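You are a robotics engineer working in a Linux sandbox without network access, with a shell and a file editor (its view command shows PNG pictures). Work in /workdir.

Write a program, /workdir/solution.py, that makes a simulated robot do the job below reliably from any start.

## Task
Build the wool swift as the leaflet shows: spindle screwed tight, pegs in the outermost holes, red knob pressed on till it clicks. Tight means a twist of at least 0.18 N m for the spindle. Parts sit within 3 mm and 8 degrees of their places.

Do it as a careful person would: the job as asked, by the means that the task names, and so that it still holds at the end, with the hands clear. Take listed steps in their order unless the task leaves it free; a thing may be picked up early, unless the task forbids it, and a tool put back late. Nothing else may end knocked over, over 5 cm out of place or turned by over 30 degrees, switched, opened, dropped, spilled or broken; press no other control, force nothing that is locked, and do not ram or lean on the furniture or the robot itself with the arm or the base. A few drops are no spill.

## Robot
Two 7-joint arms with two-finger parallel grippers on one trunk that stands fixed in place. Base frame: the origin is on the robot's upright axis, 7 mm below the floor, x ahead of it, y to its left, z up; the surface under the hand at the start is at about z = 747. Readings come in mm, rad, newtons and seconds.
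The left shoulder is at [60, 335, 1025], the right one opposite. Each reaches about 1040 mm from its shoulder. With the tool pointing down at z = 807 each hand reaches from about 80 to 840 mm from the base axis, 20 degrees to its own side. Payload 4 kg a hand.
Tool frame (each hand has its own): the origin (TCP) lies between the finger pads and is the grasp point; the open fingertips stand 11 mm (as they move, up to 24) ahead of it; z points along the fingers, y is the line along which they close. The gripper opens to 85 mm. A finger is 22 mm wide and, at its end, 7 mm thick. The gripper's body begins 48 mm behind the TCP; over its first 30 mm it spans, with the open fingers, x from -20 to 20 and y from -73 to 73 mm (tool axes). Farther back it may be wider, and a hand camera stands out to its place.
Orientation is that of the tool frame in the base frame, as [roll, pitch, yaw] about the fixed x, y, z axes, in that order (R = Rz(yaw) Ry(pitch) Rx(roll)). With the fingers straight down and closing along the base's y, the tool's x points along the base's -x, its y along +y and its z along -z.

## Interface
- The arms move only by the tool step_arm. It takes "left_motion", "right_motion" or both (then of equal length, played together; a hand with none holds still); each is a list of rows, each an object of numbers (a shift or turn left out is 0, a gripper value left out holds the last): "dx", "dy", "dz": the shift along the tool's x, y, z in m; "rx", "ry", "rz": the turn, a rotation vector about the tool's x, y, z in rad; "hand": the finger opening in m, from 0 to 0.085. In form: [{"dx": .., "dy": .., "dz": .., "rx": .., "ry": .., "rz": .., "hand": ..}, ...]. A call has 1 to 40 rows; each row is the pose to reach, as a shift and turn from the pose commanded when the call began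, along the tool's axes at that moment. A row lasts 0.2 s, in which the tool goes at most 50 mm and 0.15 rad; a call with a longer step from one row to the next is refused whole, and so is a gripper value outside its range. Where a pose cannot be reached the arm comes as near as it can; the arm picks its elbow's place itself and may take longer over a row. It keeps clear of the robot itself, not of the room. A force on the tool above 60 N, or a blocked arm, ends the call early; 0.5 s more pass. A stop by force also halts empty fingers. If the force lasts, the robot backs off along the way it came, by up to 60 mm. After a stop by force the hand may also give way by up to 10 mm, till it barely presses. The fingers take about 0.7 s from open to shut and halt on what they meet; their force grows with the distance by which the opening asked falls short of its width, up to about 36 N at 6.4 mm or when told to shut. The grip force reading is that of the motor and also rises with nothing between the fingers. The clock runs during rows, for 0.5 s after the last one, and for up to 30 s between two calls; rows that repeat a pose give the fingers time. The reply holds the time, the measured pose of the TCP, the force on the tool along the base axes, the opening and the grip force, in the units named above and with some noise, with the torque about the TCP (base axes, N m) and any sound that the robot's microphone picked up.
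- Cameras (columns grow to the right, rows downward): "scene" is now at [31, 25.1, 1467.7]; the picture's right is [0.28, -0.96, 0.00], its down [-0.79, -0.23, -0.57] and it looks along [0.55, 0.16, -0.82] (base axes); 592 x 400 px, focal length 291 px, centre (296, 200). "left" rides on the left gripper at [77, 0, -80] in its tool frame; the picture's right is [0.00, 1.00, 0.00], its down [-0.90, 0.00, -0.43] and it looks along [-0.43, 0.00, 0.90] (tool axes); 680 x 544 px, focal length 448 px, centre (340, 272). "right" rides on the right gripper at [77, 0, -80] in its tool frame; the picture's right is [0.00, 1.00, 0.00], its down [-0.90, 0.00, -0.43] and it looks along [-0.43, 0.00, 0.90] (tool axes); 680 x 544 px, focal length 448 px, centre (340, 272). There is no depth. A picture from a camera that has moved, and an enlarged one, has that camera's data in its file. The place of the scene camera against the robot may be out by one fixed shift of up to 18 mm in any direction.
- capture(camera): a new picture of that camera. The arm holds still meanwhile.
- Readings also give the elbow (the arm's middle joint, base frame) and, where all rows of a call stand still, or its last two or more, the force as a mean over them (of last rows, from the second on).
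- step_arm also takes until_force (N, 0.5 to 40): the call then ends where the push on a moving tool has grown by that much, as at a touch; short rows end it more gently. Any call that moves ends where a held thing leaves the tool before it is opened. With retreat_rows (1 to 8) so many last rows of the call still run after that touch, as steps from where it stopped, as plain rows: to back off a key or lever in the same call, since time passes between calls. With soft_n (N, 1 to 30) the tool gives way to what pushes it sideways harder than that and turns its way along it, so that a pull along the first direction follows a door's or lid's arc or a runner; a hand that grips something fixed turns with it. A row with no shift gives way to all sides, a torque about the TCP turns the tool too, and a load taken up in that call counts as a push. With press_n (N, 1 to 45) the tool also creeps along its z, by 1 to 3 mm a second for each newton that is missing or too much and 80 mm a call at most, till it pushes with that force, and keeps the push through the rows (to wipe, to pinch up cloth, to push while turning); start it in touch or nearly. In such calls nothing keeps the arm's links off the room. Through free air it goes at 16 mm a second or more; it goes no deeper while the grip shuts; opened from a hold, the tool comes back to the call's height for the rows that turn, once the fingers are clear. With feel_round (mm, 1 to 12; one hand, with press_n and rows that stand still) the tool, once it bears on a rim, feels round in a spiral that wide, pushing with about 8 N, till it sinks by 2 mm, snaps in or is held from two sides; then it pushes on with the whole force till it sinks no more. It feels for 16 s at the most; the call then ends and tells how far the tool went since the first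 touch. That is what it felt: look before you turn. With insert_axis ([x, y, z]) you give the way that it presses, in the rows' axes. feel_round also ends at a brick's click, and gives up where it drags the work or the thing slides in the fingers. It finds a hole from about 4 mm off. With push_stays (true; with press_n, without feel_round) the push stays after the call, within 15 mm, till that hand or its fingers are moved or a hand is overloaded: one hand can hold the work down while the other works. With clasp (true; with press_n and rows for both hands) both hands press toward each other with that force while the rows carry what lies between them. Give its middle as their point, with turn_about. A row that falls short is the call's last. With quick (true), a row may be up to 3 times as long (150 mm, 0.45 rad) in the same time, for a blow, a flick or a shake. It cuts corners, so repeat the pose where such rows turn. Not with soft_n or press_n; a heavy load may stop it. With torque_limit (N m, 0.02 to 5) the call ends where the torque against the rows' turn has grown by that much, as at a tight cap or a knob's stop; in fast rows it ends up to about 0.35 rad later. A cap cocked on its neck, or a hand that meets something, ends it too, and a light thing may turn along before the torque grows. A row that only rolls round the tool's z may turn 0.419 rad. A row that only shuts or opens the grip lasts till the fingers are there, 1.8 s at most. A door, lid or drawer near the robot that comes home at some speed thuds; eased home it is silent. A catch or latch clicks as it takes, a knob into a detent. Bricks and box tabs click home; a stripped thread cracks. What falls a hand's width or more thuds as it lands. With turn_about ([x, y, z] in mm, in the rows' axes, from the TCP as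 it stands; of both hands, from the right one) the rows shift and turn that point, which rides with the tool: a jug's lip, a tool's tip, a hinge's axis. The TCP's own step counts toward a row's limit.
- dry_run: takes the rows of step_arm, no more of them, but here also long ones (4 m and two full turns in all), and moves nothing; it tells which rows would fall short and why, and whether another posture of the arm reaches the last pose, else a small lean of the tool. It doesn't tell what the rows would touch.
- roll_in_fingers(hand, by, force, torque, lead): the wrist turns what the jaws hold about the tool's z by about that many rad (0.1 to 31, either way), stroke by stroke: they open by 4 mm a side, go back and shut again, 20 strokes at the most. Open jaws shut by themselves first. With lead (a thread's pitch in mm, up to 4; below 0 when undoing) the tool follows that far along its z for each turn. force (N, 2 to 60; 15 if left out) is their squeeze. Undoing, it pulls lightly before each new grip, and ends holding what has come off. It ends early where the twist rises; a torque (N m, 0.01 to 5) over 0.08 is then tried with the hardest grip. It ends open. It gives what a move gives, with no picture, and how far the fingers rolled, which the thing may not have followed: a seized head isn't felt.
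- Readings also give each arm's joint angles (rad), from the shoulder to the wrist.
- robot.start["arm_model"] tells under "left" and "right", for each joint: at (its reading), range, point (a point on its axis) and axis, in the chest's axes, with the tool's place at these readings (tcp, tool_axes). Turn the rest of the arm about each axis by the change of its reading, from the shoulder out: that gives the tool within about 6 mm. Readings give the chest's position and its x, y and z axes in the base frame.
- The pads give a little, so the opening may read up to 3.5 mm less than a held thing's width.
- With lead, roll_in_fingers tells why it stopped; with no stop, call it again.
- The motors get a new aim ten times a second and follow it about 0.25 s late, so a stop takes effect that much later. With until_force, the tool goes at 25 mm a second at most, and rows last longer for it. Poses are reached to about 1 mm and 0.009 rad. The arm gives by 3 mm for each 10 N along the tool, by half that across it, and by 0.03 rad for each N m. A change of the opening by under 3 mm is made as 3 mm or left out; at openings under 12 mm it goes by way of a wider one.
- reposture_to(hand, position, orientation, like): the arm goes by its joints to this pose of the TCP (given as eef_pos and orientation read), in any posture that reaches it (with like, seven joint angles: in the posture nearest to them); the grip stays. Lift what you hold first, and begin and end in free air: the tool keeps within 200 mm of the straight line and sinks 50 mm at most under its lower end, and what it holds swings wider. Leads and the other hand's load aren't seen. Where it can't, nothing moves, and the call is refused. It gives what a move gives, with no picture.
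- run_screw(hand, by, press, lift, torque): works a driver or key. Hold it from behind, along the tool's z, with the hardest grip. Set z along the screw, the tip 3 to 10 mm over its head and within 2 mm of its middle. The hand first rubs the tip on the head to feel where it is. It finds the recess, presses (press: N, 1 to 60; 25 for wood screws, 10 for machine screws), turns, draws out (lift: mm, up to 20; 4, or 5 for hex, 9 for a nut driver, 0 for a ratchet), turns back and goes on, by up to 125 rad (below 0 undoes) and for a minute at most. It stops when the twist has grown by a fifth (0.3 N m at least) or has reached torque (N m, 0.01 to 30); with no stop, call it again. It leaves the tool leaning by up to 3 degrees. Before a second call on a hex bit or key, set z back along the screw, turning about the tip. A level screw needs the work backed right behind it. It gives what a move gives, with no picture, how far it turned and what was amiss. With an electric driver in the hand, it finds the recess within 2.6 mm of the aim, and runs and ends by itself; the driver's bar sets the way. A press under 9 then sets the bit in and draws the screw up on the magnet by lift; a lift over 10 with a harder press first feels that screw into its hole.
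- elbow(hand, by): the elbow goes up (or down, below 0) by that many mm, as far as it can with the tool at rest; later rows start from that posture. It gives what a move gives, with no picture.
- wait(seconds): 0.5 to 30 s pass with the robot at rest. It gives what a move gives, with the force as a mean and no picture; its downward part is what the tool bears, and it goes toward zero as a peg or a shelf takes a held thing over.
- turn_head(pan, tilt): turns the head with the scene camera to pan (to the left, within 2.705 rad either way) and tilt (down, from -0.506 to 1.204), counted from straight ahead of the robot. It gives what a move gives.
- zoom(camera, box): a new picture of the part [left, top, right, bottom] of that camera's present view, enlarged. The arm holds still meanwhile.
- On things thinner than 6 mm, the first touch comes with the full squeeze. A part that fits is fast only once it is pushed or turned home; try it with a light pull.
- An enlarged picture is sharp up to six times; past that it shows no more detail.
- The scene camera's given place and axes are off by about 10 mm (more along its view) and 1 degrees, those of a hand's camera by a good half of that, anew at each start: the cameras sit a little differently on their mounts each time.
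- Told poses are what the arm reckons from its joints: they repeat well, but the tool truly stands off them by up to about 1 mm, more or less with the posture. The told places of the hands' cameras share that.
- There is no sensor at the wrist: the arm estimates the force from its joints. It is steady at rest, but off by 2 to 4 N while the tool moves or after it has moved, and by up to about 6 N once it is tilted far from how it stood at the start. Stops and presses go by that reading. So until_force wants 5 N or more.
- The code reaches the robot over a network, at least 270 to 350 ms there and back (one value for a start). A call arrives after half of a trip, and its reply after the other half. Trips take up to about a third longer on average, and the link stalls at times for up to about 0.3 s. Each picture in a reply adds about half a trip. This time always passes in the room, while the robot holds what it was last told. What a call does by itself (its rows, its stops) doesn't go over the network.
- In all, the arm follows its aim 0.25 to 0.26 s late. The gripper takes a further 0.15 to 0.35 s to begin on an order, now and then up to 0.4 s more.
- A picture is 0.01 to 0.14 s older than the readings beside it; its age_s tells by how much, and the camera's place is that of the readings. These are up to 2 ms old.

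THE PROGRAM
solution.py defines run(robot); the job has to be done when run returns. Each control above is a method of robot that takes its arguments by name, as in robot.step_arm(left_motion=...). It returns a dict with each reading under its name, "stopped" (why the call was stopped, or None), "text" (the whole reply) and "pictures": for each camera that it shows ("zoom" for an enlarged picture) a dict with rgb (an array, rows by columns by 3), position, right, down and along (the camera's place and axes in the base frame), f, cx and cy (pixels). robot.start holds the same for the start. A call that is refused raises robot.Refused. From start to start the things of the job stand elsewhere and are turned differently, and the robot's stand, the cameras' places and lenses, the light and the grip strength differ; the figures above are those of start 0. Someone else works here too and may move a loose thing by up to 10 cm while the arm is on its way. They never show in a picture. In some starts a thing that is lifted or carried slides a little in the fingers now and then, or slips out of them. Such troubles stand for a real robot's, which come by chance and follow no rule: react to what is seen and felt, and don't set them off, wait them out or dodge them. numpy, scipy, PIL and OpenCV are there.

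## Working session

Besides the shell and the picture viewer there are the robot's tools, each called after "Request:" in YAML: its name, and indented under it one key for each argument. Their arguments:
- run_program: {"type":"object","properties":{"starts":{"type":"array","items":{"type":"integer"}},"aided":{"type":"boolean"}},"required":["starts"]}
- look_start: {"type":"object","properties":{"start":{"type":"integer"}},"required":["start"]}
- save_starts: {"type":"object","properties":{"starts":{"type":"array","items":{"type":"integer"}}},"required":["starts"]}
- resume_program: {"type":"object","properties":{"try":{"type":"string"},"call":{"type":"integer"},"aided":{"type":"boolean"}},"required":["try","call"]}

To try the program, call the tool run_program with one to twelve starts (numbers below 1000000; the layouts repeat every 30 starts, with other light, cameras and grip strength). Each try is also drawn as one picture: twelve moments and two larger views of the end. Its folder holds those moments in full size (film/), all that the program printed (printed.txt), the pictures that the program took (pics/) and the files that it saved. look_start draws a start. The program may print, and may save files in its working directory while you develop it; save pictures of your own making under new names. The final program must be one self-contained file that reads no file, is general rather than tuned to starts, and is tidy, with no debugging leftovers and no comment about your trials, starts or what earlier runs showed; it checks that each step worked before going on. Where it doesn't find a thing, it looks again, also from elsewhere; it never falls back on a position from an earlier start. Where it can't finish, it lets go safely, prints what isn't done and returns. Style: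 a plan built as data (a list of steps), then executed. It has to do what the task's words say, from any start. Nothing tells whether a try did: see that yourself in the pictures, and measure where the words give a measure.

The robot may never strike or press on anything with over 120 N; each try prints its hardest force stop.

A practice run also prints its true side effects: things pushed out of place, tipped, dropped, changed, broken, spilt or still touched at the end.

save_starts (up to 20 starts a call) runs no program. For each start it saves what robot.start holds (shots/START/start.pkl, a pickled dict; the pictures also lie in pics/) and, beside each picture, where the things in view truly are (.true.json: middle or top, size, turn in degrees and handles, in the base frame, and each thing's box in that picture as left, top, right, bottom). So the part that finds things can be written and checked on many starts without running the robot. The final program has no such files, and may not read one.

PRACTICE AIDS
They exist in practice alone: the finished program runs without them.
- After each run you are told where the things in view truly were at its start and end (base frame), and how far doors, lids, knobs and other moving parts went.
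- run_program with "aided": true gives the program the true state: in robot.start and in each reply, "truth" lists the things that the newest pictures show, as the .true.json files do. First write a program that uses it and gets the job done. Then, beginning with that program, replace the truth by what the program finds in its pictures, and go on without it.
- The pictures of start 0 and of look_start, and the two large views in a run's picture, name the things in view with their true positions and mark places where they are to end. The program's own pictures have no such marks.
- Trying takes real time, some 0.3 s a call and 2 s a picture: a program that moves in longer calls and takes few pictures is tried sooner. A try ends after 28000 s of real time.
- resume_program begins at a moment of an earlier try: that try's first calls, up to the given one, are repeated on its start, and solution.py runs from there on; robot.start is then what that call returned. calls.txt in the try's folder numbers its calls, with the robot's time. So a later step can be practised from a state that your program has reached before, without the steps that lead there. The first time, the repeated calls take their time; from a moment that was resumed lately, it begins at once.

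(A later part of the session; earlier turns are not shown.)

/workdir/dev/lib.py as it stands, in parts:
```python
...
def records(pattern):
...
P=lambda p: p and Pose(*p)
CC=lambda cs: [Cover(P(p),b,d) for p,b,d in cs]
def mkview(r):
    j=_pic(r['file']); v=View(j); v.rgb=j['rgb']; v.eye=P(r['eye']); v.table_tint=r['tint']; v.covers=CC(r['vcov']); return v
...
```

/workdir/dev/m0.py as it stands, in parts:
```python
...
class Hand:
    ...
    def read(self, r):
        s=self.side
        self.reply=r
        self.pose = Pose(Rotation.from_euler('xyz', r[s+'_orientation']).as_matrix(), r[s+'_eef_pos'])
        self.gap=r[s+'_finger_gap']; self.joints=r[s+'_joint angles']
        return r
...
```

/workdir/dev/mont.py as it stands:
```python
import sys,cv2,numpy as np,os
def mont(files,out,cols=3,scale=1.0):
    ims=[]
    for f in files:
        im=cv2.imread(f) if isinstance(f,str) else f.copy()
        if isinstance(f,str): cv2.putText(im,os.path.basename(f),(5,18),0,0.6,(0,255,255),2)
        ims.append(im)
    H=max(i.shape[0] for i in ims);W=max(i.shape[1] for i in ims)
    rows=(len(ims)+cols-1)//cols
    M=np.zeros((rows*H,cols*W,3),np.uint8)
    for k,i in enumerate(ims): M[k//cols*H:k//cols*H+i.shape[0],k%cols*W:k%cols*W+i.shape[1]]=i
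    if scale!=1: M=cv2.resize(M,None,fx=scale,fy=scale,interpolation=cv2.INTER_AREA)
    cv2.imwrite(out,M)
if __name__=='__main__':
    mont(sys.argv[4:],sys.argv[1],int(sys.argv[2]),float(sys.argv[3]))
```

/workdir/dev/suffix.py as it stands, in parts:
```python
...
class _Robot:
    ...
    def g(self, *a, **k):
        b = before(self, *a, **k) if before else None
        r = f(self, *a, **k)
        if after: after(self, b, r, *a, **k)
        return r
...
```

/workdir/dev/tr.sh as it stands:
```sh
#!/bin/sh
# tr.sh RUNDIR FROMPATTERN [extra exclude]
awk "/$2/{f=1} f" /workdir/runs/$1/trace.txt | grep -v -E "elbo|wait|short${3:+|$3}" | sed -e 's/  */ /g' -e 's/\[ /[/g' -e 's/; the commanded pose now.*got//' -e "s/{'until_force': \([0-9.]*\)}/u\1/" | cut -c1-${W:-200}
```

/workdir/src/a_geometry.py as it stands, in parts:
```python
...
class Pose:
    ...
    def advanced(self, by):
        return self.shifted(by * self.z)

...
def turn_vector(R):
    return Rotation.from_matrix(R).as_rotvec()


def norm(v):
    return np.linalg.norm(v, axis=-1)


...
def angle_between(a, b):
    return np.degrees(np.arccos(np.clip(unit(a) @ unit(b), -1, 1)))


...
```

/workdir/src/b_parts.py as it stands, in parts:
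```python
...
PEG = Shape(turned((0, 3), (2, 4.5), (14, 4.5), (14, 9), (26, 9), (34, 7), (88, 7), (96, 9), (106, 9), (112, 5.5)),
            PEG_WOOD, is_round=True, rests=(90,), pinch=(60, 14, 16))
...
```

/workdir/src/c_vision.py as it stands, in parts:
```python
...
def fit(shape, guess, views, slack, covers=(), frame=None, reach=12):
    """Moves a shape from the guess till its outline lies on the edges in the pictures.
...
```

```bash
cd /workdir && W=190 sh dev/tr.sh 043_start60 "STEP push peg 4" "xxxx" | head -48; ls runs/043_start60 | grep -v png | tr '\n' ' '
```

```text
504 1313 STEP push peg 4 into an outermost hole cpu 106
509 1325 see upper arm ok 1.00 [441.8 176.4 810.1] h133.2 t0.2 d [0.7 -0.1 -0. ] [0.1 0.1 -0.3] ERR [0.8 -0.6 0.1]
512 1334 step l [500.3, 114.7, 831.6] F [-0.2, 0.8, 1.6] g 52.5 u8 
513 1336 step l [500.3, 114.5, 832.0] F [-0.4, 0.7, 1.4] g 30.1 
515 1344 pick peg 4
519 1351 see peg 4 ok 0.83 [576.4 -178.4 749.4] h-119.2 t0.5 d [-0.1 0.1 -0. ] [0.5 0.8 -0. ] ERR [0.7 -0. 0.4]
521 1357 step r [576.6, -178.2, 817.6] F [1.7, 0.9, 0.0] g 36.8 u8 
522 1358 step r [576.7, -178.1, 818.0] F [1.7, 1.1, 0.7] g 14.4 
523 1360 picked right [577. -178.4 848.2] h16.0 t0.4 twist 9/-1
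523 1360 insert peg 4
525 1367 see peg 4 HELD ok 0.92 [302.9 9.2 834.8] h-91.4 t3.7 d [-1.4 -0.3 10. ] [0. -3.8 -0. ] ERR [2.4 1.7 -0.3]
525 1367 see upper arm ok 0.94 [440.7 175.3 810.1] h-136.3 t0.0 d [-1.1 -1. 0. ] [-0.2 0.2 -0.2] ERR [-0.3 -0.7 0.1]
527 1375 step r [301.2, 43.4, 898.0] F [1.4, -0.9, 0.3] g 14.7 u6 ["stopped in row 23 (right hand): touch"]
528 1377 step r [301.6, 43.8, 896.3] F [2.0, -1.2, 0.4] g 14.7 u6 ["stopped in row 5 (right hand): touch"]
539 1395 step r [284.8, 25.3, 883.7] F [-0.5, -0.8, 1.4] g 14.7 u9 ['heard: pop', "stopped in row 16 (right hand): touch"]
540 1397 inserted [284.8 25.3 883.7] h43.7 t4.3 [1.4 1.5]
542 1400 step r [285.1, 24.5, 958.2] F [0.4, -0.4, -0.1] g 28.5 ['heard: thud']
545 1405 see upper arm ok 0.51 [441.9 175.1 810.1] h-134.6 t0.3 d [1.2 -0.2 -0. ] [0.2 -0.2 1.8] ERR [-0.1 -1.9 0.1]
545 1405 see peg 4 FAIL 0.00 [294.5 25.5 818.7] h-91.3 t0.0 d [0. 0. 7.5] [0. -0. 0.] 
545 1405 TROUBLE the peg 4 is not seen in its place
555 1429 examine peg 4 [294.5 25.5 763.4] False ERR [-292.5 0.5 -0.8] yaw -46 tilt 0
557 1438 turn r [460.4, -510.3, 1015.8] F [-0.3, 0.1, 1.4] g 85.1 {'pan': 0.05, 'tilt': 0.9} 
569 1456 examine peg 4 [468.7 164. 827.9] False ERR [-292.5 0.5 -0.8] yaw -46 tilt 0
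574 1469 examine peg 4 [440.8 93. 773.9] False ERR [-292.5 0.5 -0.8] yaw -46 tilt 0
581 1489 examine peg 4 [351.1 163.5 771.5] False ERR [-292.5 0.5 -0.8] yaw -46 tilt 0
585 1501 examine peg 4 [403. -119.3 762.3] False ERR [-292.5 0.5 -0.8] yaw -46 tilt 0
596 1536 examine peg 4 [350. -500. 743.4] False ERR [-292.5 0.5 -0.8] yaw -46 tilt 0
605 1554 examine peg 4 [550. -500. 743.4] False ERR [-292.5 0.5 -0.8] yaw -46 tilt 0
611 1566 examine peg 4 [750. -500. 743.4] False ERR [-292.5 0.5 -0.8] yaw -46 tilt 0
619 1584 examine peg 4 [350. -280. 743.4] False ERR [-292.5 0.5 -0.8] yaw -46 tilt 0
627 1602 examine peg 4 [550. -280. 743.4] False ERR [-292.5 0.5 -0.8] yaw -46 tilt 0
632 1611 examine peg 4 [750. -280. 743.4] False ERR [-292.5 0.5 -0.8] yaw -46 tilt 0
637 1624 examine peg 4 [350. -60. 743.4] False ERR [-292.5 0.5 -0.8] yaw -46 tilt 0
643 1635 examine peg 4 [550. -60. 743.4] False ERR [-292.5 0.5 -0.8] yaw -46 tilt 0
649 1652 examine peg 4 [750. -60. 743.4] False ERR [-292.5 0.5 -0.8] yaw -46 tilt 0
656 1671 examine peg 4 [350. 160. 743.4] False ERR [-292.5 0.5 -0.8] yaw -46 tilt 0
661 1683 examine peg 4 [550. 160. 743.4] False ERR [-292.5 0.5 -0.8] yaw -46 tilt 0
667 1698 examine peg 4 [750. 160. 743.4] False ERR [-292.5 0.5 -0.8] yaw -46 tilt 0
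678 1724 examine peg 4 [350. 380. 743.4] False ERR [-292.5 0.5 -0.8] yaw -46 tilt 0
688 1744 examine peg 4 [550. 380. 743.4] False ERR [-292.5 0.5 -0.8] yaw -46 tilt 0
694 1758 examine peg 4 [750. 380. 743.4] False ERR [-292.5 0.5 -0.8] yaw -46 tilt 0
700 1777 examine peg 4 [350. 600. 743.4] False ERR [-292.5 0.5 -0.8] yaw -46 tilt 0
709 1798 examine peg 4 [550. 600. 743.4] False ERR [-292.5 0.5 -0.8] yaw -46 tilt 0
715 1810 examine peg 4 [750. 600. 743.4] False ERR [-292.5 0.5 -0.8] yaw -46 tilt 0
723 1826 examine peg 4 [294.5 25.5 763.4] False ERR [-292.5 0.5 -0.8] yaw -46 tilt 0
725 1835 turn r [460.3, -510.0, 1017.9] F [0.6, -0.6, 0.0] g 85.1 {'pan': 0.05, 'tilt': 0.9} 
737 1854 examine peg 4 [468.7 164. 827.9] False ERR [-292.5 0.5 -0.8] yaw -46 tilt 0
744 1872 examine peg 4 [440.8 93.7 773.8] False ERR [-292.5 0.5 -0.8] yaw -46 tilt 0
calls.txt checks.pkl film fit_118_base.jpg fit_155_spindle.jpg fit_173_base.jpg fit_173_foot.jpg fit_223_washer.jpg fit_235_washer.jpg fit_314_foot.jpg fit_328_foot.jpg fit_366_knob.jpg fit_414_peg1.jpg fit_459_peg2.jpg fit_545_peg4.jpg fit_545_upperarm.jpg joints.txt pics printed.txt solution.py state2.pkl trace.txt trouble118.pkl trouble244.pkl trouble278.pkl trouble545.pkl 
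```

View /workdir/runs/043_start60/film.png

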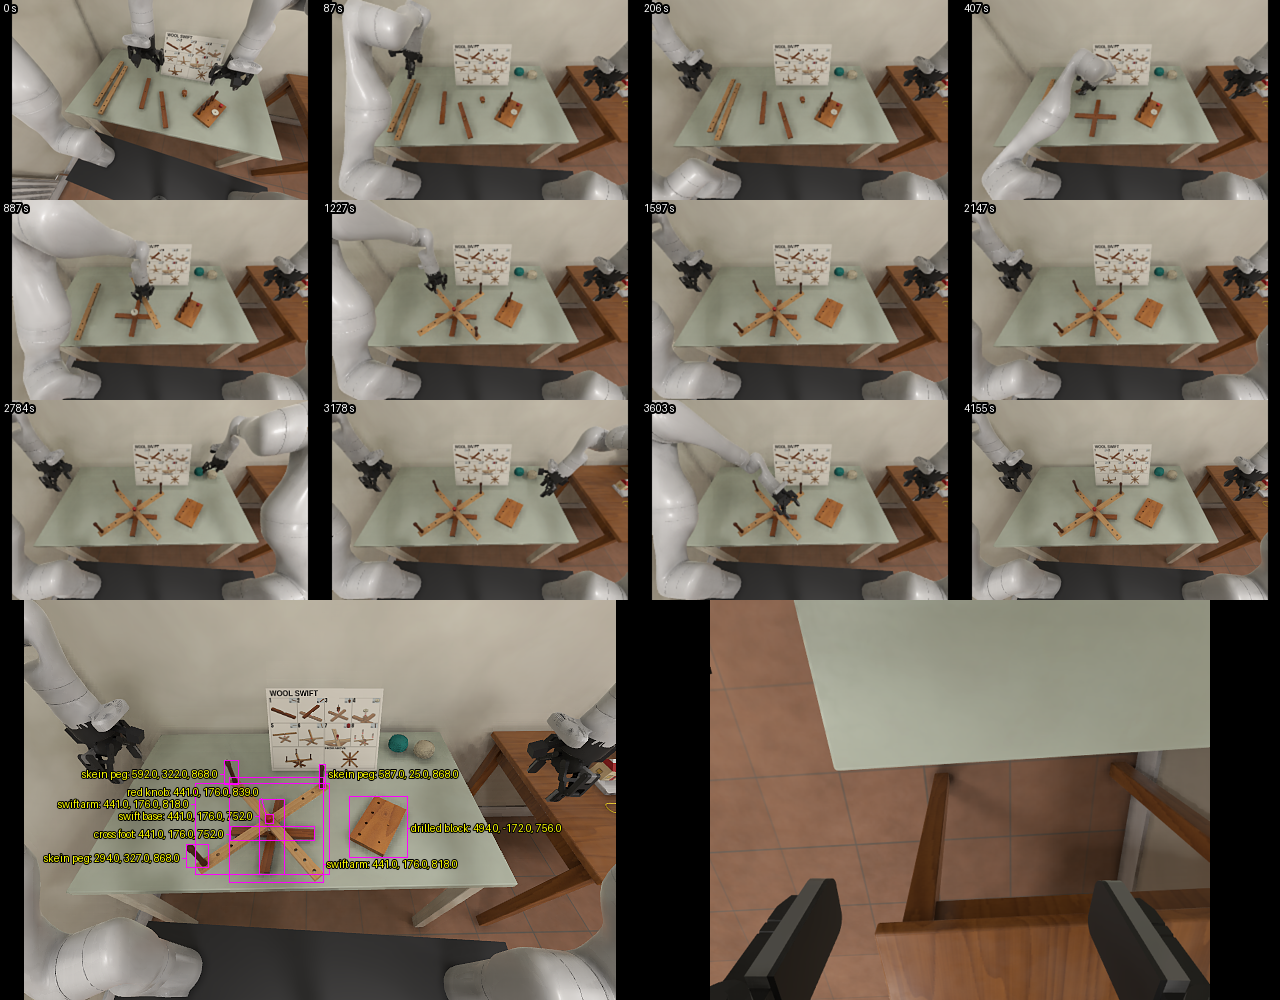

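```bash
cd /workdir && export OMP_NUM_THREADS=1 OPENBLAS_NUM_THREADS=1; grep -l pop runs/0[3-4]*/trace.txt | while read f; do echo $f; grep -B1 -A2 pop $f | cut -c1-170 | head -12; done | head -60; grep -E "^5(2[4-9]|3[0-9]|4[0-4]) " runs/043_start60/joints.txt; cat dev/show.py; python dev/show.py "043_start60:525:peg 4" "043_start60:525:upper arm" "043_start60:545:upper arm"
```

```text
runs/034_start13/trace.txt
421 1061  MEASURE peg 4 [0.2 1. ]
423 1066 STEP press the knob on again if it has popped off cpu 63
423 1066 STEP stand clear cpu 63
424 1067     wait r [381.0, -112.9, 1003.7] F [-0.2, 0.9, 1.5] g 85.1 {'seconds': 0.5} 
runs/034_start3/trace.txt
478 1199     wait r [319.2, -156.8, 960.6] F [3.1, -3.0, 4.0] g 0.0 {'seconds': 0.5} 
482 1207     step r [319.8, -157.0, 941.4] F [1.6, -3.4, 7.5] g 0.0 {'press_n': 10} ['heard: pop']
483 1210     step r [319.4, -156.4, 997.1] F [1.1, -0.8, 2.0] g 0.0  ['heard: snap']
486 1216   see upper arm  ok 0.90 [427.2  15.6 817.2] h-121.5 t1.5 d [-0.9 -2.8 -0.2] [ 1.8 -1.1  0.5] ERR [ 0.1 -2.6  0.2]
--
486 1216  MEASURE peg 4 [0.3 1.3]
488 1220 STEP press the knob on again if it has popped off cpu 81
488 1220 STEP stand clear cpu 81
489 1221     wait r [335.5, -226.0, 1010.7] F [2.2, -0.8, -1.3] g 84.7 {'seconds': 0.5} 
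runs/034_start9/trace.txt
524 1329  MEASURE peg 4 [0.3 0.4]
526 1334 STEP press the knob on again if it has popped off cpu 82
526 1334 STEP stand clear cpu 82
527 1335     wait r [470.8, -44.8, 995.9] F [1.1, -0.5, 0.7] g 84.8 {'seconds': 0.5} 
runs/035_start14/trace.txt
479 1199  MEASURE peg 4 [0.3 1. ]
481 1204 STEP press the knob on again if it has popped off cpu 76
481 1204 STEP stand clear cpu 76
482 1205     wait r [394.9, -206.8, 1007.0] F [0.0, 1.0, -0.6] g 85.1 {'seconds': 0.5} 
runs/035_start15/trace.txt
566 1379  MEASURE peg 4 [0.2 0.8]
568 1384 STEP press the knob on again if it has popped off cpu 81
568 1384 STEP stand clear cpu 81
569 1385     wait r [406.6, -214.2, 1000.6] F [1.3, 0.1, 1.3] g 85.2 {'seconds': 0.5} 
runs/035_start17/trace.txt
550 1296  MEASURE peg 4 [0.3 1.1]
552 1300 STEP press the knob on again if it has popped off cpu 84
552 1300 STEP stand clear cpu 84
553 1302     wait r [354.5, -183.9, 1014.5] F [0.5, -0.6, -0.9] g 85.2 {'seconds': 0.5} 
runs/035_start18/trace.txt
503 1218  MEASURE peg 4 [0.2 0.8]
505 1223 STEP press the knob on again if it has popped off cpu 73
505 1223 STEP stand clear cpu 73
506 1224     wait r [204.8, -98.2, 999.9] F [0.1, 1.8, 1.3] g 84.8 {'seconds': 0.5} 
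runs/036_start52/trace.txt
500 1316  MEASURE peg 4 [0.2 0.5]
502 1321 STEP press the knob on again if it has popped off cpu 83
502 1321 STEP stand clear cpu 83
503 1322     wait r [404.3, -170.9, 1010.2] F [1.0, -0.3, -1.4] g 85.2 {'seconds': 0.5} 
runs/036_start54/trace.txt
502 1270  MEASURE peg 4 [0.2 0.7]
504 1275 STEP press the knob on again if it has popped off cpu 94
504 1275 STEP stand clear cpu 94
505 1276     wait r [362.8, -149.8, 1008.9] F [-0.6, 1.2, 0.4] g 85.2 {'seconds': 0.5} 
runs/036_start55/trace.txt
458 1178  MEASURE peg 4 [0.2 0.7]
460 1183 STEP press the knob on again if it has popped off cpu 73
460 1183 STEP stand clear cpu 73
461 1184     wait r [409.8, -172.3, 1002.5] F [-1.2, 2.5, 0.0] g 85.1 {'seconds': 0.5} 
runs/036_start57/trace.txt
474 1250     step l [452.9, 251.6, 901.2] F [0.8, -0.3, -3.3] g 44.4  ['stops so far: 1']
474 1250 STEP press the knob on again if it has popped off cpu 72
474 1250 STEP stand clear cpu 72
475 1252     wait r [413.4, -88.4, 1008.5] F [-0.3, 1.2, 1.3] g 85.2 {'seconds': 0.5} ['stops so far: 1']
524 step_arm r 59 23 7 104 -3 53 -7 | 304 10 913 | 150 -190 1411
526 step_arm r 62 23 6 101 -2 52 -11 | 302 43 926 | 142 -187 1412
527 step_arm r 62 25 6 104 -2 47 -11 | 301 43 898 | 150 -173 1405
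528 step_arm r 62 25 6 104 -2 47 -11 | 302 44 896 | 151 -172 1404
529 wait r 62 25 6 104 -2 47 -11 | 302 43 896 | 151 -172 1404
530 step_arm l 24 35 17 103 -12 44 -45 | 504 235 836 | 283 238 1370
531 step_arm l 24 35 17 103 -13 44 -44 | 504 235 834 | 284 239 1369
532 step_arm l 23 35 17 103 -13 44 -44 | 504 235 834 | 284 239 1369
533 step_arm l 24 35 17 103 -13 44 -44 | 504 235 833 | 284 238 1369
534 step_arm r 62 24 6 103 -2 50 -11 | 302 43 912 | 146 -181 1409
535 step_arm r 63 21 6 107 -2 48 -13 | 284 26 912 | 136 -195 1416
536 step_arm r 62 22 6 108 -2 46 -12 | 284 25 904 | 139 -192 1414
537 step_arm r 63 22 6 108 -1 46 -13 | 283 26 903 | 137 -190 1414
538 step_arm r 62 22 6 108 -2 46 -12 | 284 25 902 | 139 -191 1414
539 step_arm r 62 24 5 110 -2 42 -12 | 285 25 884 | 145 -182 1410
540 wait r 62 24 5 110 -2 42 -13 | 285 25 883 | 145 -181 1409
541 step_arm r 62 24 5 110 -2 43 -13 | 285 25 883 | 145 -181 1409
542 step_arm r 62 18 5 103 -1 56 -13 | 285 24 958 | 124 -220 1426
543 step_arm r 50 31 12 73 -19 93 -37 | 331 28 1022 | 202 -167 1386
544 step_arm r 50 31 12 73 -19 93 -37 | 331 28 1022 | 202 -167 1386
"""show.py RUN:CALL:NAME ... : draws the recorded fit (pose) of these checks"""
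exec(open('/workdir/dev/lib.py').read())
ims=[]
for a in sys.argv[1:]:
    run,n,name,*opt=a.split(':')
    r=[r for r in records(run) if r['n']==int(n) and r['name'].startswith(name)][0]
    v=mkview(r); ims.append(label(draw(v,KIT[r['name']],P(r['guess' if opt else 'pose']),CC(r['covers']),k=0.9),a+' %.2f'%r['support']))
tile(ims,min(3,len(ims)))
```

View /workdir/tmp/m.png

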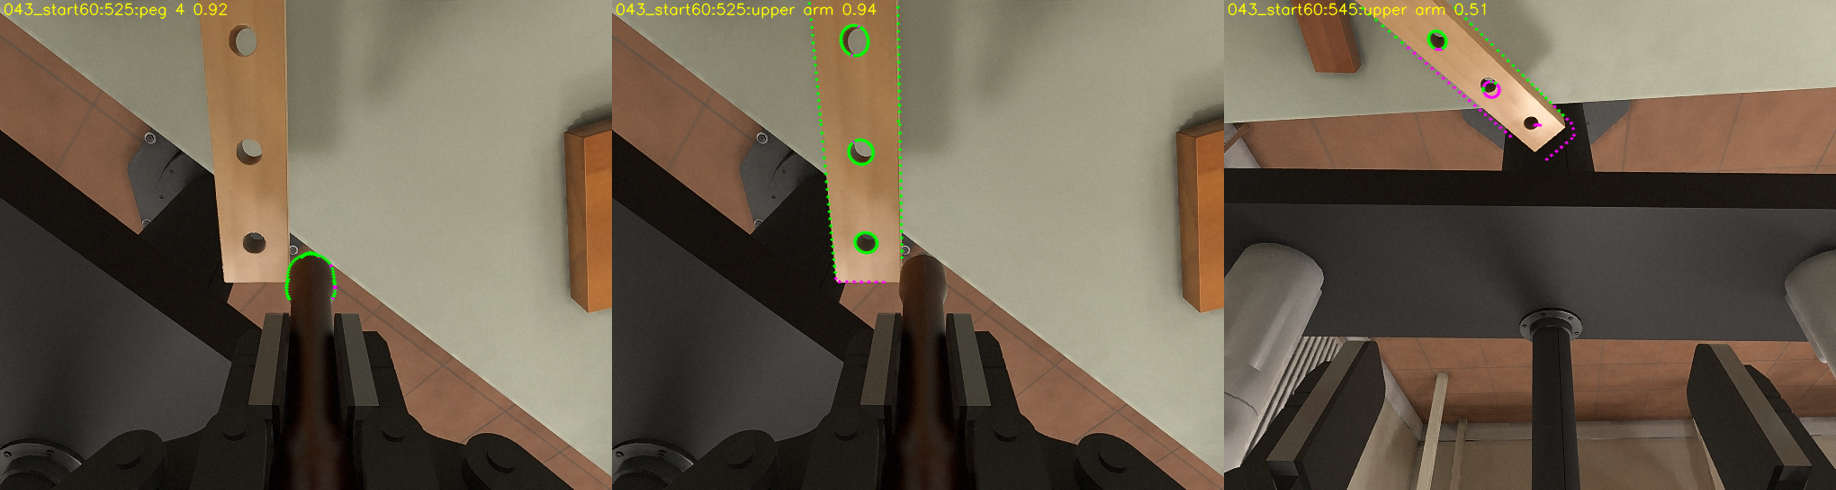

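```bash
cd /workdir && export OMP_NUM_THREADS=1 OPENBLAS_NUM_THREADS=1; cat dev/slides.py; cat > tmp/q.py <<'E'
exec(open('/workdir/dev/lib.py').read())
N=0
for r in records('0[34]*'):
    if r['held'] and r['name'].startswith('peg') and r['truth']:
        N+=1
        tool=P(r['tool']); g=P(r['guess']); p=P(r['pose']); t=min(r['truth'],key=lambda t:norm(g@PEG.middle-t['centre']))
        tr=(np.array(t['centre'])-g@PEG.middle)@tool.R; est=(p@PEG.middle-g@PEG.middle)@tool.R
        if norm(tr)>2.5 or norm(est)>2.5:
            print(r['run'],r['n'],'lean %.0f'%angle_between(tool.z,-g.z),'true',tr.round(1),'tilt',t['tilt'],'gtilt %.1f'%g.tilt,'| est',est.round(1),'tip',((p.p-g.p)@tool.R).round(1),'swing',(np.degrees(turn_vector(p.R@g.R.T))@tool.R).round(1),'%.2f'%r['support'])
print(N)
E
python tmp/q.py
```

```text
import re,glob,sys,numpy as np
n=0
for f in sorted(glob.glob('/workdir/runs/%s/trace.txt'%sys.argv[1])):
    fault=False
    for l in open(f):
        fault|='FAULT' in l
        m=re.search(r'see (.*) HELD (\w+) ([\d.]+) .* d \[(.*?)\] \[(.*?)\](.*)',l)
        if m and not fault:
            n+=1; d=np.array(m[4].split(),float); a=np.array(m[5].split(),float)
            if abs(d).max()>2.5 or abs(a).max()>4 or m[2]!='ok': print(f.split('/')[3],l.split()[0],m[1],m[2],m[3],d,a,m[6])
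print(n)
034_start3 383 lean 0 true [-2.2 -0.9  1.3] tilt 0 gtilt 0.3 | est [-0.1  0.  -0. ] tip [-0.2  0.  -0. ] swing [-0.  -0.1 -0. ] 0.99
034_start9 477 lean 0 true [-1.3  0.2  2.9] tilt 0 gtilt 0.3 | est [ 0.3 -0.   0.3] tip [ 0.7 -0.   0.3] swing [ 0.   0.4 -0. ] 0.98
034_start9 512 lean 0 true [-1.9  0.1  2.6] tilt 1 gtilt 0.3 | est [-0.2 -0.  -0.1] tip [-0.4 -0.  -0.1] swing [ 0.  -0.3 -0. ] 0.98
035_start15 436 lean 0 true [-1.9  0.7  1.6] tilt 1 gtilt 0.3 | est [ 0.2 -0.   0.2] tip [ 0.4 -0.   0.2] swing [ 0.   0.3 -0. ] 0.99
035_start15 473 lean 0 true [-2.1  1.   4.8] tilt 1 gtilt 0.3 | est [ 0.6 -0.   0.6] tip [ 1.6 -0.1  0.6] swing [ 0.  1. -0.] 0.99
035_start15 509 lean 0 true [-2.8  0.7  1.9] tilt 1 gtilt 1.4 | est [-0.3 -0.  -0.1] tip [-0.5 -0.  -0.1] swing [ 0.  -0.3 -0. ] 0.99
035_start15 551 lean 0 true [-2.3  0.9  2. ] tilt 0 gtilt 0.1 | est [-0.1 -0.  -0. ] tip [-0.1 -0.1 -0. ] swing [ 0. -0. -0.] 0.99
037_start19 591 lean 0 true [-2.5 -0.6  3.1] tilt 1 gtilt 0.7 | est [0.1 0.  0.1] tip [0.2 0.  0.1] swing [-0.   0.2  0. ] 0.98
037_start19 630 lean 0 true [-2.3 -0.7  4.1] tilt 1 gtilt 0.3 | est [0.2 0.  0.2] tip [0.7 0.  0.2] swing [-0.   0.4  0. ] 0.98
037_start19 668 lean 0 true [-1.6 -1.4  3.7] tilt 0 gtilt 0.1 | est [0.1 0.  0.1] tip [0.3 0.  0.1] swing [-0.   0.2  0. ] 0.98
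037_start19 706 lean 0 true [-1.7 -0.7  3.5] tilt 1 gtilt 0.3 | est [0.1 0.  0.1] tip [0.3 0.1 0.1] swing [-0.   0.2 -0. ] 0.99
038_start19 689 lean 0 true [-1.1 -0.8  3.1] tilt 1 gtilt 0.6 | est [0.4 0.  0.3] tip [0.9 0.  0.3] swing [-0.   0.6  0. ] 0.98
038_start2 411 lean 0 true [-0.5 -0.2 30.7] tilt 1 gtilt 0.2 | est [-0.2 -0.2 36.4] tip [-2.4 -0.2 36.3] swing [ 0.1 -2.2 -0. ] 0.86
038_start2 548 lean 0 true [ 3.9  0.8 42.4] tilt 3 gtilt 0.3 | est [ 5.9  0.7 30.8] tip [ 6.9  0.8 30.8] swing [-0.1  1.1  0. ] 0.49
038_start27 483 lean 0 true [-0.8 -0.2  3.7] tilt 1 gtilt 0.8 | est [0.5 0.1 0.5] tip [1.3 0.1 0.5] swing [-0.   0.8 -0. ] 0.96
038_start27 546 lean 0 true [ 3.3 -0.2 14.4] tilt 4 gtilt 0.4 | est [ 0.2 -0.1 18.6] tip [-1.5 -0.1 18.6] swing [-0.  -1.7 -0. ] 0.92
038_start7 458 lean 0 true [ 0.3 -0.3 21.9] tilt 0 gtilt 0.3 | est [ 1.8  0.  14.2] tip [ 3.2  0.  14.2] swing [-0.   1.4 -0. ] 0.94
038_start7 507 lean 2 true [-3.7 -0.5  6.3] tilt 4 gtilt 0.1 | est [-2.7 -0.8  5.1] tip [-6.3 -1.   5.1] swing [ 0.2 -3.7 -0. ] 0.90
041_start30 459 lean 0 true [-1.2 -0.3  2.6] tilt 0 gtilt 0.3 | est [-0.1  0.  -0. ] tip [-0.2  0.  -0. ] swing [-0.  -0.1  0. ] 0.99
041_start32 381 lean 0 true [-0.7  0.1  3. ] tilt 1 gtilt 0.5 | est [ 0.6 -0.1  0.6] tip [ 1.5 -0.1  0.6] swing [ 0.   0.9 -0. ] 0.99
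041_start33 287 lean 0 true [-1.3  1.1  2.1] tilt 1 gtilt 0.4 | est [ 0.1 -0.1  0.2] tip [ 0.4 -0.1  0.2] swing [ 0.   0.3 -0. ] 0.99
041_start33 327 lean 0 true [-1.4  1.3  1.7] tilt 0 gtilt 0.2 | est [-0.1 -0.1 -0. ] tip [-0.2 -0.1 -0. ] swing [ 0.  -0.1 -0. ] 0.99
041_start35 416 lean 0 true [-0.9  0.6  9.5] tilt 0 gtilt 0.3 | est [0.7 0.1 7.1] tip [1.3 0.2 7.1] swing [-0.   0.6 -0. ] 0.99
041_start46 497 lean 0 true [-2.5 -0.4  1. ] tilt 1 gtilt 0.7 | est [-0.4  0.  -0.3] tip [-0.8  0.  -0.3] swing [-0.  -0.4 -0. ] 0.98
043_start60 525 lean 0 true [-0.7 -0.7  9.9] tilt 0 gtilt 0.1 | est [ 2.3 -0.2 10.1] tip [-1.4 -0.3 10. ] swing [ 0.  -3.8 -0. ] 0.92
043_start65 320 lean 0 true [-1.9 -0.9  1.4] tilt 0 gtilt 0.7 | est [-0.1 -0.  -0. ] tip [-0.2 -0.1 -0. ] swing [ 0.  -0.1  0. ] 0.99
043_start65 447 lean 0 true [-2.4 -0.3  1.5] tilt 2 gtilt 1.5 | est [-0.7 -0.1 -0.5] tip [-1.6 -0.1 -0.5] swing [ 0.  -0.9 -0. ] 0.99
043_start71 318 lean 0 true [-2.7 -1.  -0.3] tilt 1 gtilt 0.4 | est [-0.5 -0.2 -0.4] tip [-1.2 -0.3 -0.4] swing [ 0.1 -0.7  0. ] 0.98
043_start71 361 lean 0 true [-2.6 -0.5  1.6] tilt 0 gtilt 0.4 | est [-0.2  0.  -0.1] tip [-0.4  0.  -0.1] swing [-0.  -0.2  0. ] 0.99
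043_start71 410 lean 0 true [-3.5 -0.6  0.8] tilt 0 gtilt 0.2 | est [-0.5  0.  -0.3] tip [-1.   0.  -0.3] swing [-0.  -0.6  0. ] 0.98
043_start71 446 lean 0 true [-2.9 -0.2  0.9] tilt 1 gtilt 0.2 | est [-0.5 -0.  -0.4] tip [-1.2 -0.  -0.4] swing [ 0.  -0.7  0. ] 0.99
137
```

```bash
cd /workdir && export OMP_NUM_THREADS=1 OPENBLAS_NUM_THREADS=1; python dev/slides.py '0[34]*' | cut -c1-170 | head -60; grep -H "heard: pop" runs/*/trace.txt | cut -c1-200
```

```text
033_start13 103 foot ok 1.00 [-0.3 -0.1  4.3] [-0.  -3.4 -0.1]  ERR [0.3 0.2 0.6]
034_start3 194 washer FAIL 0.40 [ 2.7  0.  -2. ] [-0.  -0.1  0. ]  ERR [3.3 3.1 4.1]
034_start9 272 upper arm FAIL 0.24 [-1.198e+02  1.000e-01  4.000e+00] [ 0.   0.7 -0. ]  
035_start14 169 washer FAIL 0.52 [ 2.9  0.  -2.5] [ 0.  -0.8 -0. ]  ERR [4.4 1.7 3.2]
035_start17 265 washer FAIL 0.42 [ 2.4  0.  -4.2] [-0.   8.9  0. ]  ERR [1.9 1.2 3.6]
035_start18 191 washer FAIL 0.44 [ 4.7 -0.  -6.8] [ 0.  -0.5  0. ]  ERR [3.6 2.9 6.5]
035_start4 193 washer FAIL 0.46 [ 2.6 -0.2 -3.8] [ 0.   8.8 -0. ]  ERR [2.3 2.  4.8]
036_start54 242 washer FAIL 0.41 [ 2.4 -0.1 -4.2] [ 0.   8.6 -0. ]  
036_start54 269 lower arm ok 0.99 [-0.   0.2  3.7] [-0.  -3.5  0.1]  
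036_start57 212 washer FAIL 0.67 [ 1.2  0.1 -3. ] [-0.  -8.5  0. ]  
036_start57 456 peg 4 ok 0.99 [ 1.8 -0.1  7.3] [ 0.   0.8 -0. ]  
037_start19 304 spindle ok 0.96 [-2.9 -0.   4.1] [-0.  -0.4  0. ]  ERR [ 0.1 -0.7 -1.7]
037_start19 387 lower arm ok 0.95 [-4.1  0.2  2.3] [-0.  -1.5 -0. ]  ERR [-0.2 -1.2  0.5]
037_start19 489 upper arm ok 0.97 [-4.1  0.2  2.8] [-0.  -1.4  0. ]  ERR [ 0.4  0.1 -0. ]
037_start21 234 washer FAIL 0.46 [ 2.9  0.2 -3.5] [-0.   8.8 -0. ]  ERR [1.9 0.3 4.5]
037_start28 196 washer FAIL 0.46 [-5.1 -0.1  6.1] [-0.   0.3 -0. ]  ERR [-2.6 -1.9 -3.8]
041_start32 186 foot ok 1.00 [ 0.1  0.3 -5.1] [-0.   2.3  0. ]  ERR [ 0.5 -1.  -0.1]
041_start32 265 washer FAIL 0.45 [ 2.8 -0.2 -2.8] [ 0.  -0.3  0. ]  ERR [2.6 3.1 4.7]
041_start35 208 spindle FAIL 0.62 [ 26.1   0.3 -10.9] [-0.   7.6 -0. ]  ERR [-7.8  7.9 23.3]
041_start35 264 washer FAIL 0.45 [ 4.8 -0.2 -6.8] [ 0.  -0.2 -0. ]  ERR [3.9 4.6 7.2]
041_start35 286 lower arm ok 0.98 [-3.2  0.1  0.8] [ 0.  -0.2  0.1]  ERR [-0.1 -0.2 -0.6]
041_start35 416 peg 2 ok 0.99 [1.3 0.2 7.1] [-0.   0.6 -0. ]  ERR [1.6 0.4 2.4]
041_start38 174 washer FAIL 0.48 [ 2.8  0.  -3.6] [-0.   9.1  0. ]  ERR [1.2 1.1 4.4]
041_start42 181 foot ok 0.93 [-7.6  0.1  2.7] [-0.  -1.2  0.1]  ERR [1.4 1.2 1.4]
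041_start42 210 spindle ok 0.79 [-1.8 -0.   6. ] [ 0.  -0.2 -0. ]  ERR [-0.3  0.9 -4.5]
041_start43 200 lower arm ok 0.99 [-1.2  0.1  4.6] [-0.  -3.9  0.1]  ERR [ 0.4 -0.1  1. ]
041_start46 102 base ok 0.98 [-0.8 -0.   4.3] [ 0.  -3.2 -0. ]  ERR [-0.1  0.1 -0.2]
041_start49 237 upper arm ok 0.99 [-1.  -0.2  5.4] [ 0.  -3.8 -0.1]  ERR [-0.9 -0.5  0.7]
042_start31 89 foot ok 1.00 [ 0.9 -0.   3.3] [ 0.  -2.7  0. ]  ERR [0.1 0.5 0.6]
042_start34 216 washer FAIL 0.57 [ 0.9 -0.2 -2.8] [ 0.  -8.3 -0. ]  ERR [0.8 1.7 3.5]
042_start37 265 washer FAIL 0.46 [ 2.4 -0.1 -4.2] [0.  8.6 0. ]  ERR [1.6 1.7 3.4]
042_start42 141 spindle ok 0.79 [-2.1  0.   6. ] [ 0.  -0.2 -0. ]  ERR [-0.3  0.6 -4.6]
043_start60 223 washer FAIL 0.42 [ 0.9 -0.1 -0.4] [0.  8.4 0. ]  ERR [ 1.2 -1.2  0.3]
043_start60 525 peg 4 ok 0.92 [-1.4 -0.3 10. ] [ 0.  -3.8 -0. ]  ERR [ 2.4  1.7 -0.3]
043_start61 243 washer FAIL 0.46 [ 6.8 -0.2 -9.9] [ 0.   0.1 -0. ]  ERR [ 6.7  4.6 11.6]
043_start62 232 washer FAIL 0.41 [-3.3 -0.1  2.5] [ 0.  1. -0.]  ERR [-0.9 -1.7 -1.5]
043_start63 140 foot ok 1.00 [-1.6 -0.   4.9] [ 0.  -3.9  0. ]  ERR [-0.3 -0.7  0.9]
043_start63 163 spindle FAIL 0.60 [15.4 -0.1  2.3] [0.  9.3 0. ]  ERR [-4.   6.5 12.8]
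043_start63 217 washer FAIL 0.62 [-6.5 -0.   7.2] [ 0.  -9.3  0. ]  ERR [-5.6 -1.  -7.8]
043_start64 217 washer FAIL 0.44 [ 5.2  0.1 -6.1] [-0.   0.2  0. ]  ERR [4.4 3.8 6.9]
043_start65 198 washer FAIL 0.39 [ 2.3 -0.3 -4.2] [ 0.  9. -0.]  ERR [2.1 1.9 4.4]
043_start66 211 washer FAIL 0.45 [ 2.4  0.2 -2.7] [-0.  -0.5  0. ]  ERR [3.4 1.4 2.3]
043_start66 239 lower arm ok 1.00 [-2.7 -0.1 -0.1] [ 0.  -0.  -0.1]  ERR [ 0.9 -0.7  0.2]
043_start66 261 upper arm ok 0.95 [-2.4  0.   6. ] [-0.  -4.1  0. ]  ERR [0.3 0.4 0.6]
043_start67 224 washer FAIL 0.40 [  6.5   0.3 -10.1] [-0.   0.3 -0. ]  ERR [ 5.2  5.  10.7]
043_start68 187 washer FAIL 0.44 [ 2.9  0.1 -3.5] [-0.  9. -0.]  ERR [1.6 1.  4.5]
471
runs/027_start21/trace.txt:509 1261     step r [377.1, -231.7, 867.5] F [-0.9, -1.6, 11.6] g 13.4 {'press_n': 14} ['heard: pop']
runs/034_start3/trace.txt:482 1207     step r [319.8, -157.0, 941.4] F [1.6, -3.4, 7.5] g 0.0 {'press_n': 10} ['heard: pop']
runs/043_start60/trace.txt:539 1395     step r [284.8, 25.3, 883.7] F [-0.5, -0.8, 1.4] g 14.7 {'until_force': 9} ['heard: pop', "stopped in row 16 (right hand): touch; the commanded pose now lies on 
```

```bash
cd /workdir && export OMP_NUM_THREADS=1 OPENBLAS_NUM_THREADS=1; cat > tmp/q.py <<'E'
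exec(open('/workdir/dev/lib.py').read())
for r in records('0[34]*'):
    if r['held'] and r['name'].startswith('peg'):
        tool=P(r['tool']); g=P(r['guess']); p=P(r['pose'])
        slid=(g.inv@p).p[2]
        if abs(slid)>3:
            t=min(r['truth'],key=lambda t:norm(g@PEG.middle-t['centre']),default=None)
            tr=t and ((np.array(t['centre'])-g@PEG.middle)@tool.R).round(1)
            print(r['run'],r['n'],'true',tr,t and t['tilt'],'old tip',((p.p-g.p)@tool.R).round(1),'%.2f'%r['support'])
            for sl in ((6,.4,.4,.4,.4,.2),(6,.4,1,.4,.6,.2)):
                m=fit(PEG,g.advanced(slid),[mkview(r)],sl,CC(r['covers']),P(r['frame'])); p2=m.pose
                print('      tip',((p2.p-g.p)@tool.R).round(1),'swing',(np.degrees(turn_vector(p2.R@g.R.T))@tool.R).round(1),'%.2f'%m.support)
E
python tmp/q.py
```

```text
036_start57 456 true None None old tip [ 1.8 -0.1  7.3] 0.99
      tip [ 0.1 -0.1 10.6] swing [ 0.  0. -0.] 0.99
      tip [ 0.2 -0.1 10.3] swing [ 0.   0.1 -0. ] 0.99
038_start2 411 true [-0.5 -0.2 30.7] 1 old tip [-2.4 -0.2 36.3] 0.86
      tip [-0.  -0.1 38. ] swing [ 0. -0.  0.] 0.74
      tip [ 0.  -0.1 37.9] swing [ 0. -0.  0.] 0.74
038_start2 548 true [ 3.9  0.8 42.4] 3 old tip [ 6.9  0.8 30.8] 0.49
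      tip [ 0.  -0.1 31.9] swing [0. 0. 0.] 0.17
      tip [ 0.  -0.1 32. ] swing [0. 0. 0.] 0.17
038_start27 546 true [ 3.3 -0.2 14.4] 4 old tip [-1.5 -0.1 18.6] 0.92
      tip [-0.1 -0.  19.5] swing [ 0.  -0.1 -0. ] 0.47
      tip [-0.9 -0.  19.6] swing [ 0.  -0.3  0. ] 0.74
038_start7 458 true [ 0.3 -0.3 21.9] 0 old tip [ 3.2  0.  14.2] 0.94
      tip [ 0.2  0.  20.1] swing [-0.  0. -0.] 0.99
      tip [ 0.5  0.  19.6] swing [-0.   0.1 -0. ] 0.99
038_start7 507 true [-3.7 -0.5  6.3] 4 old tip [-6.3 -1.   5.1] 0.90
      tip [-0.4 -0.2 -6.3] swing [ 0.  -0.1 -0. ] 0.41
      tip [-1.  -0.2 -5.2] swing [ 0.  -0.2 -0. ] 0.41
041_start35 416 true [-0.9  0.6  9.5] 0 old tip [1.3 0.2 7.1] 0.99
      tip [0.  0.1 9.5] swing [-0.  0.  0.] 0.99
      tip [0.1 0.1 9.4] swing [-0.  0.  0.] 0.99
043_start60 525 true [-0.7 -0.7  9.9] 0 old tip [-1.4 -0.3 10. ] 0.92
      tip [-0.  -0.1  9. ] swing [ 0. -0. -0.] 0.72
      tip [-0.1 -0.1  9.1] swing [ 0. -0. -0.] 0.72
```

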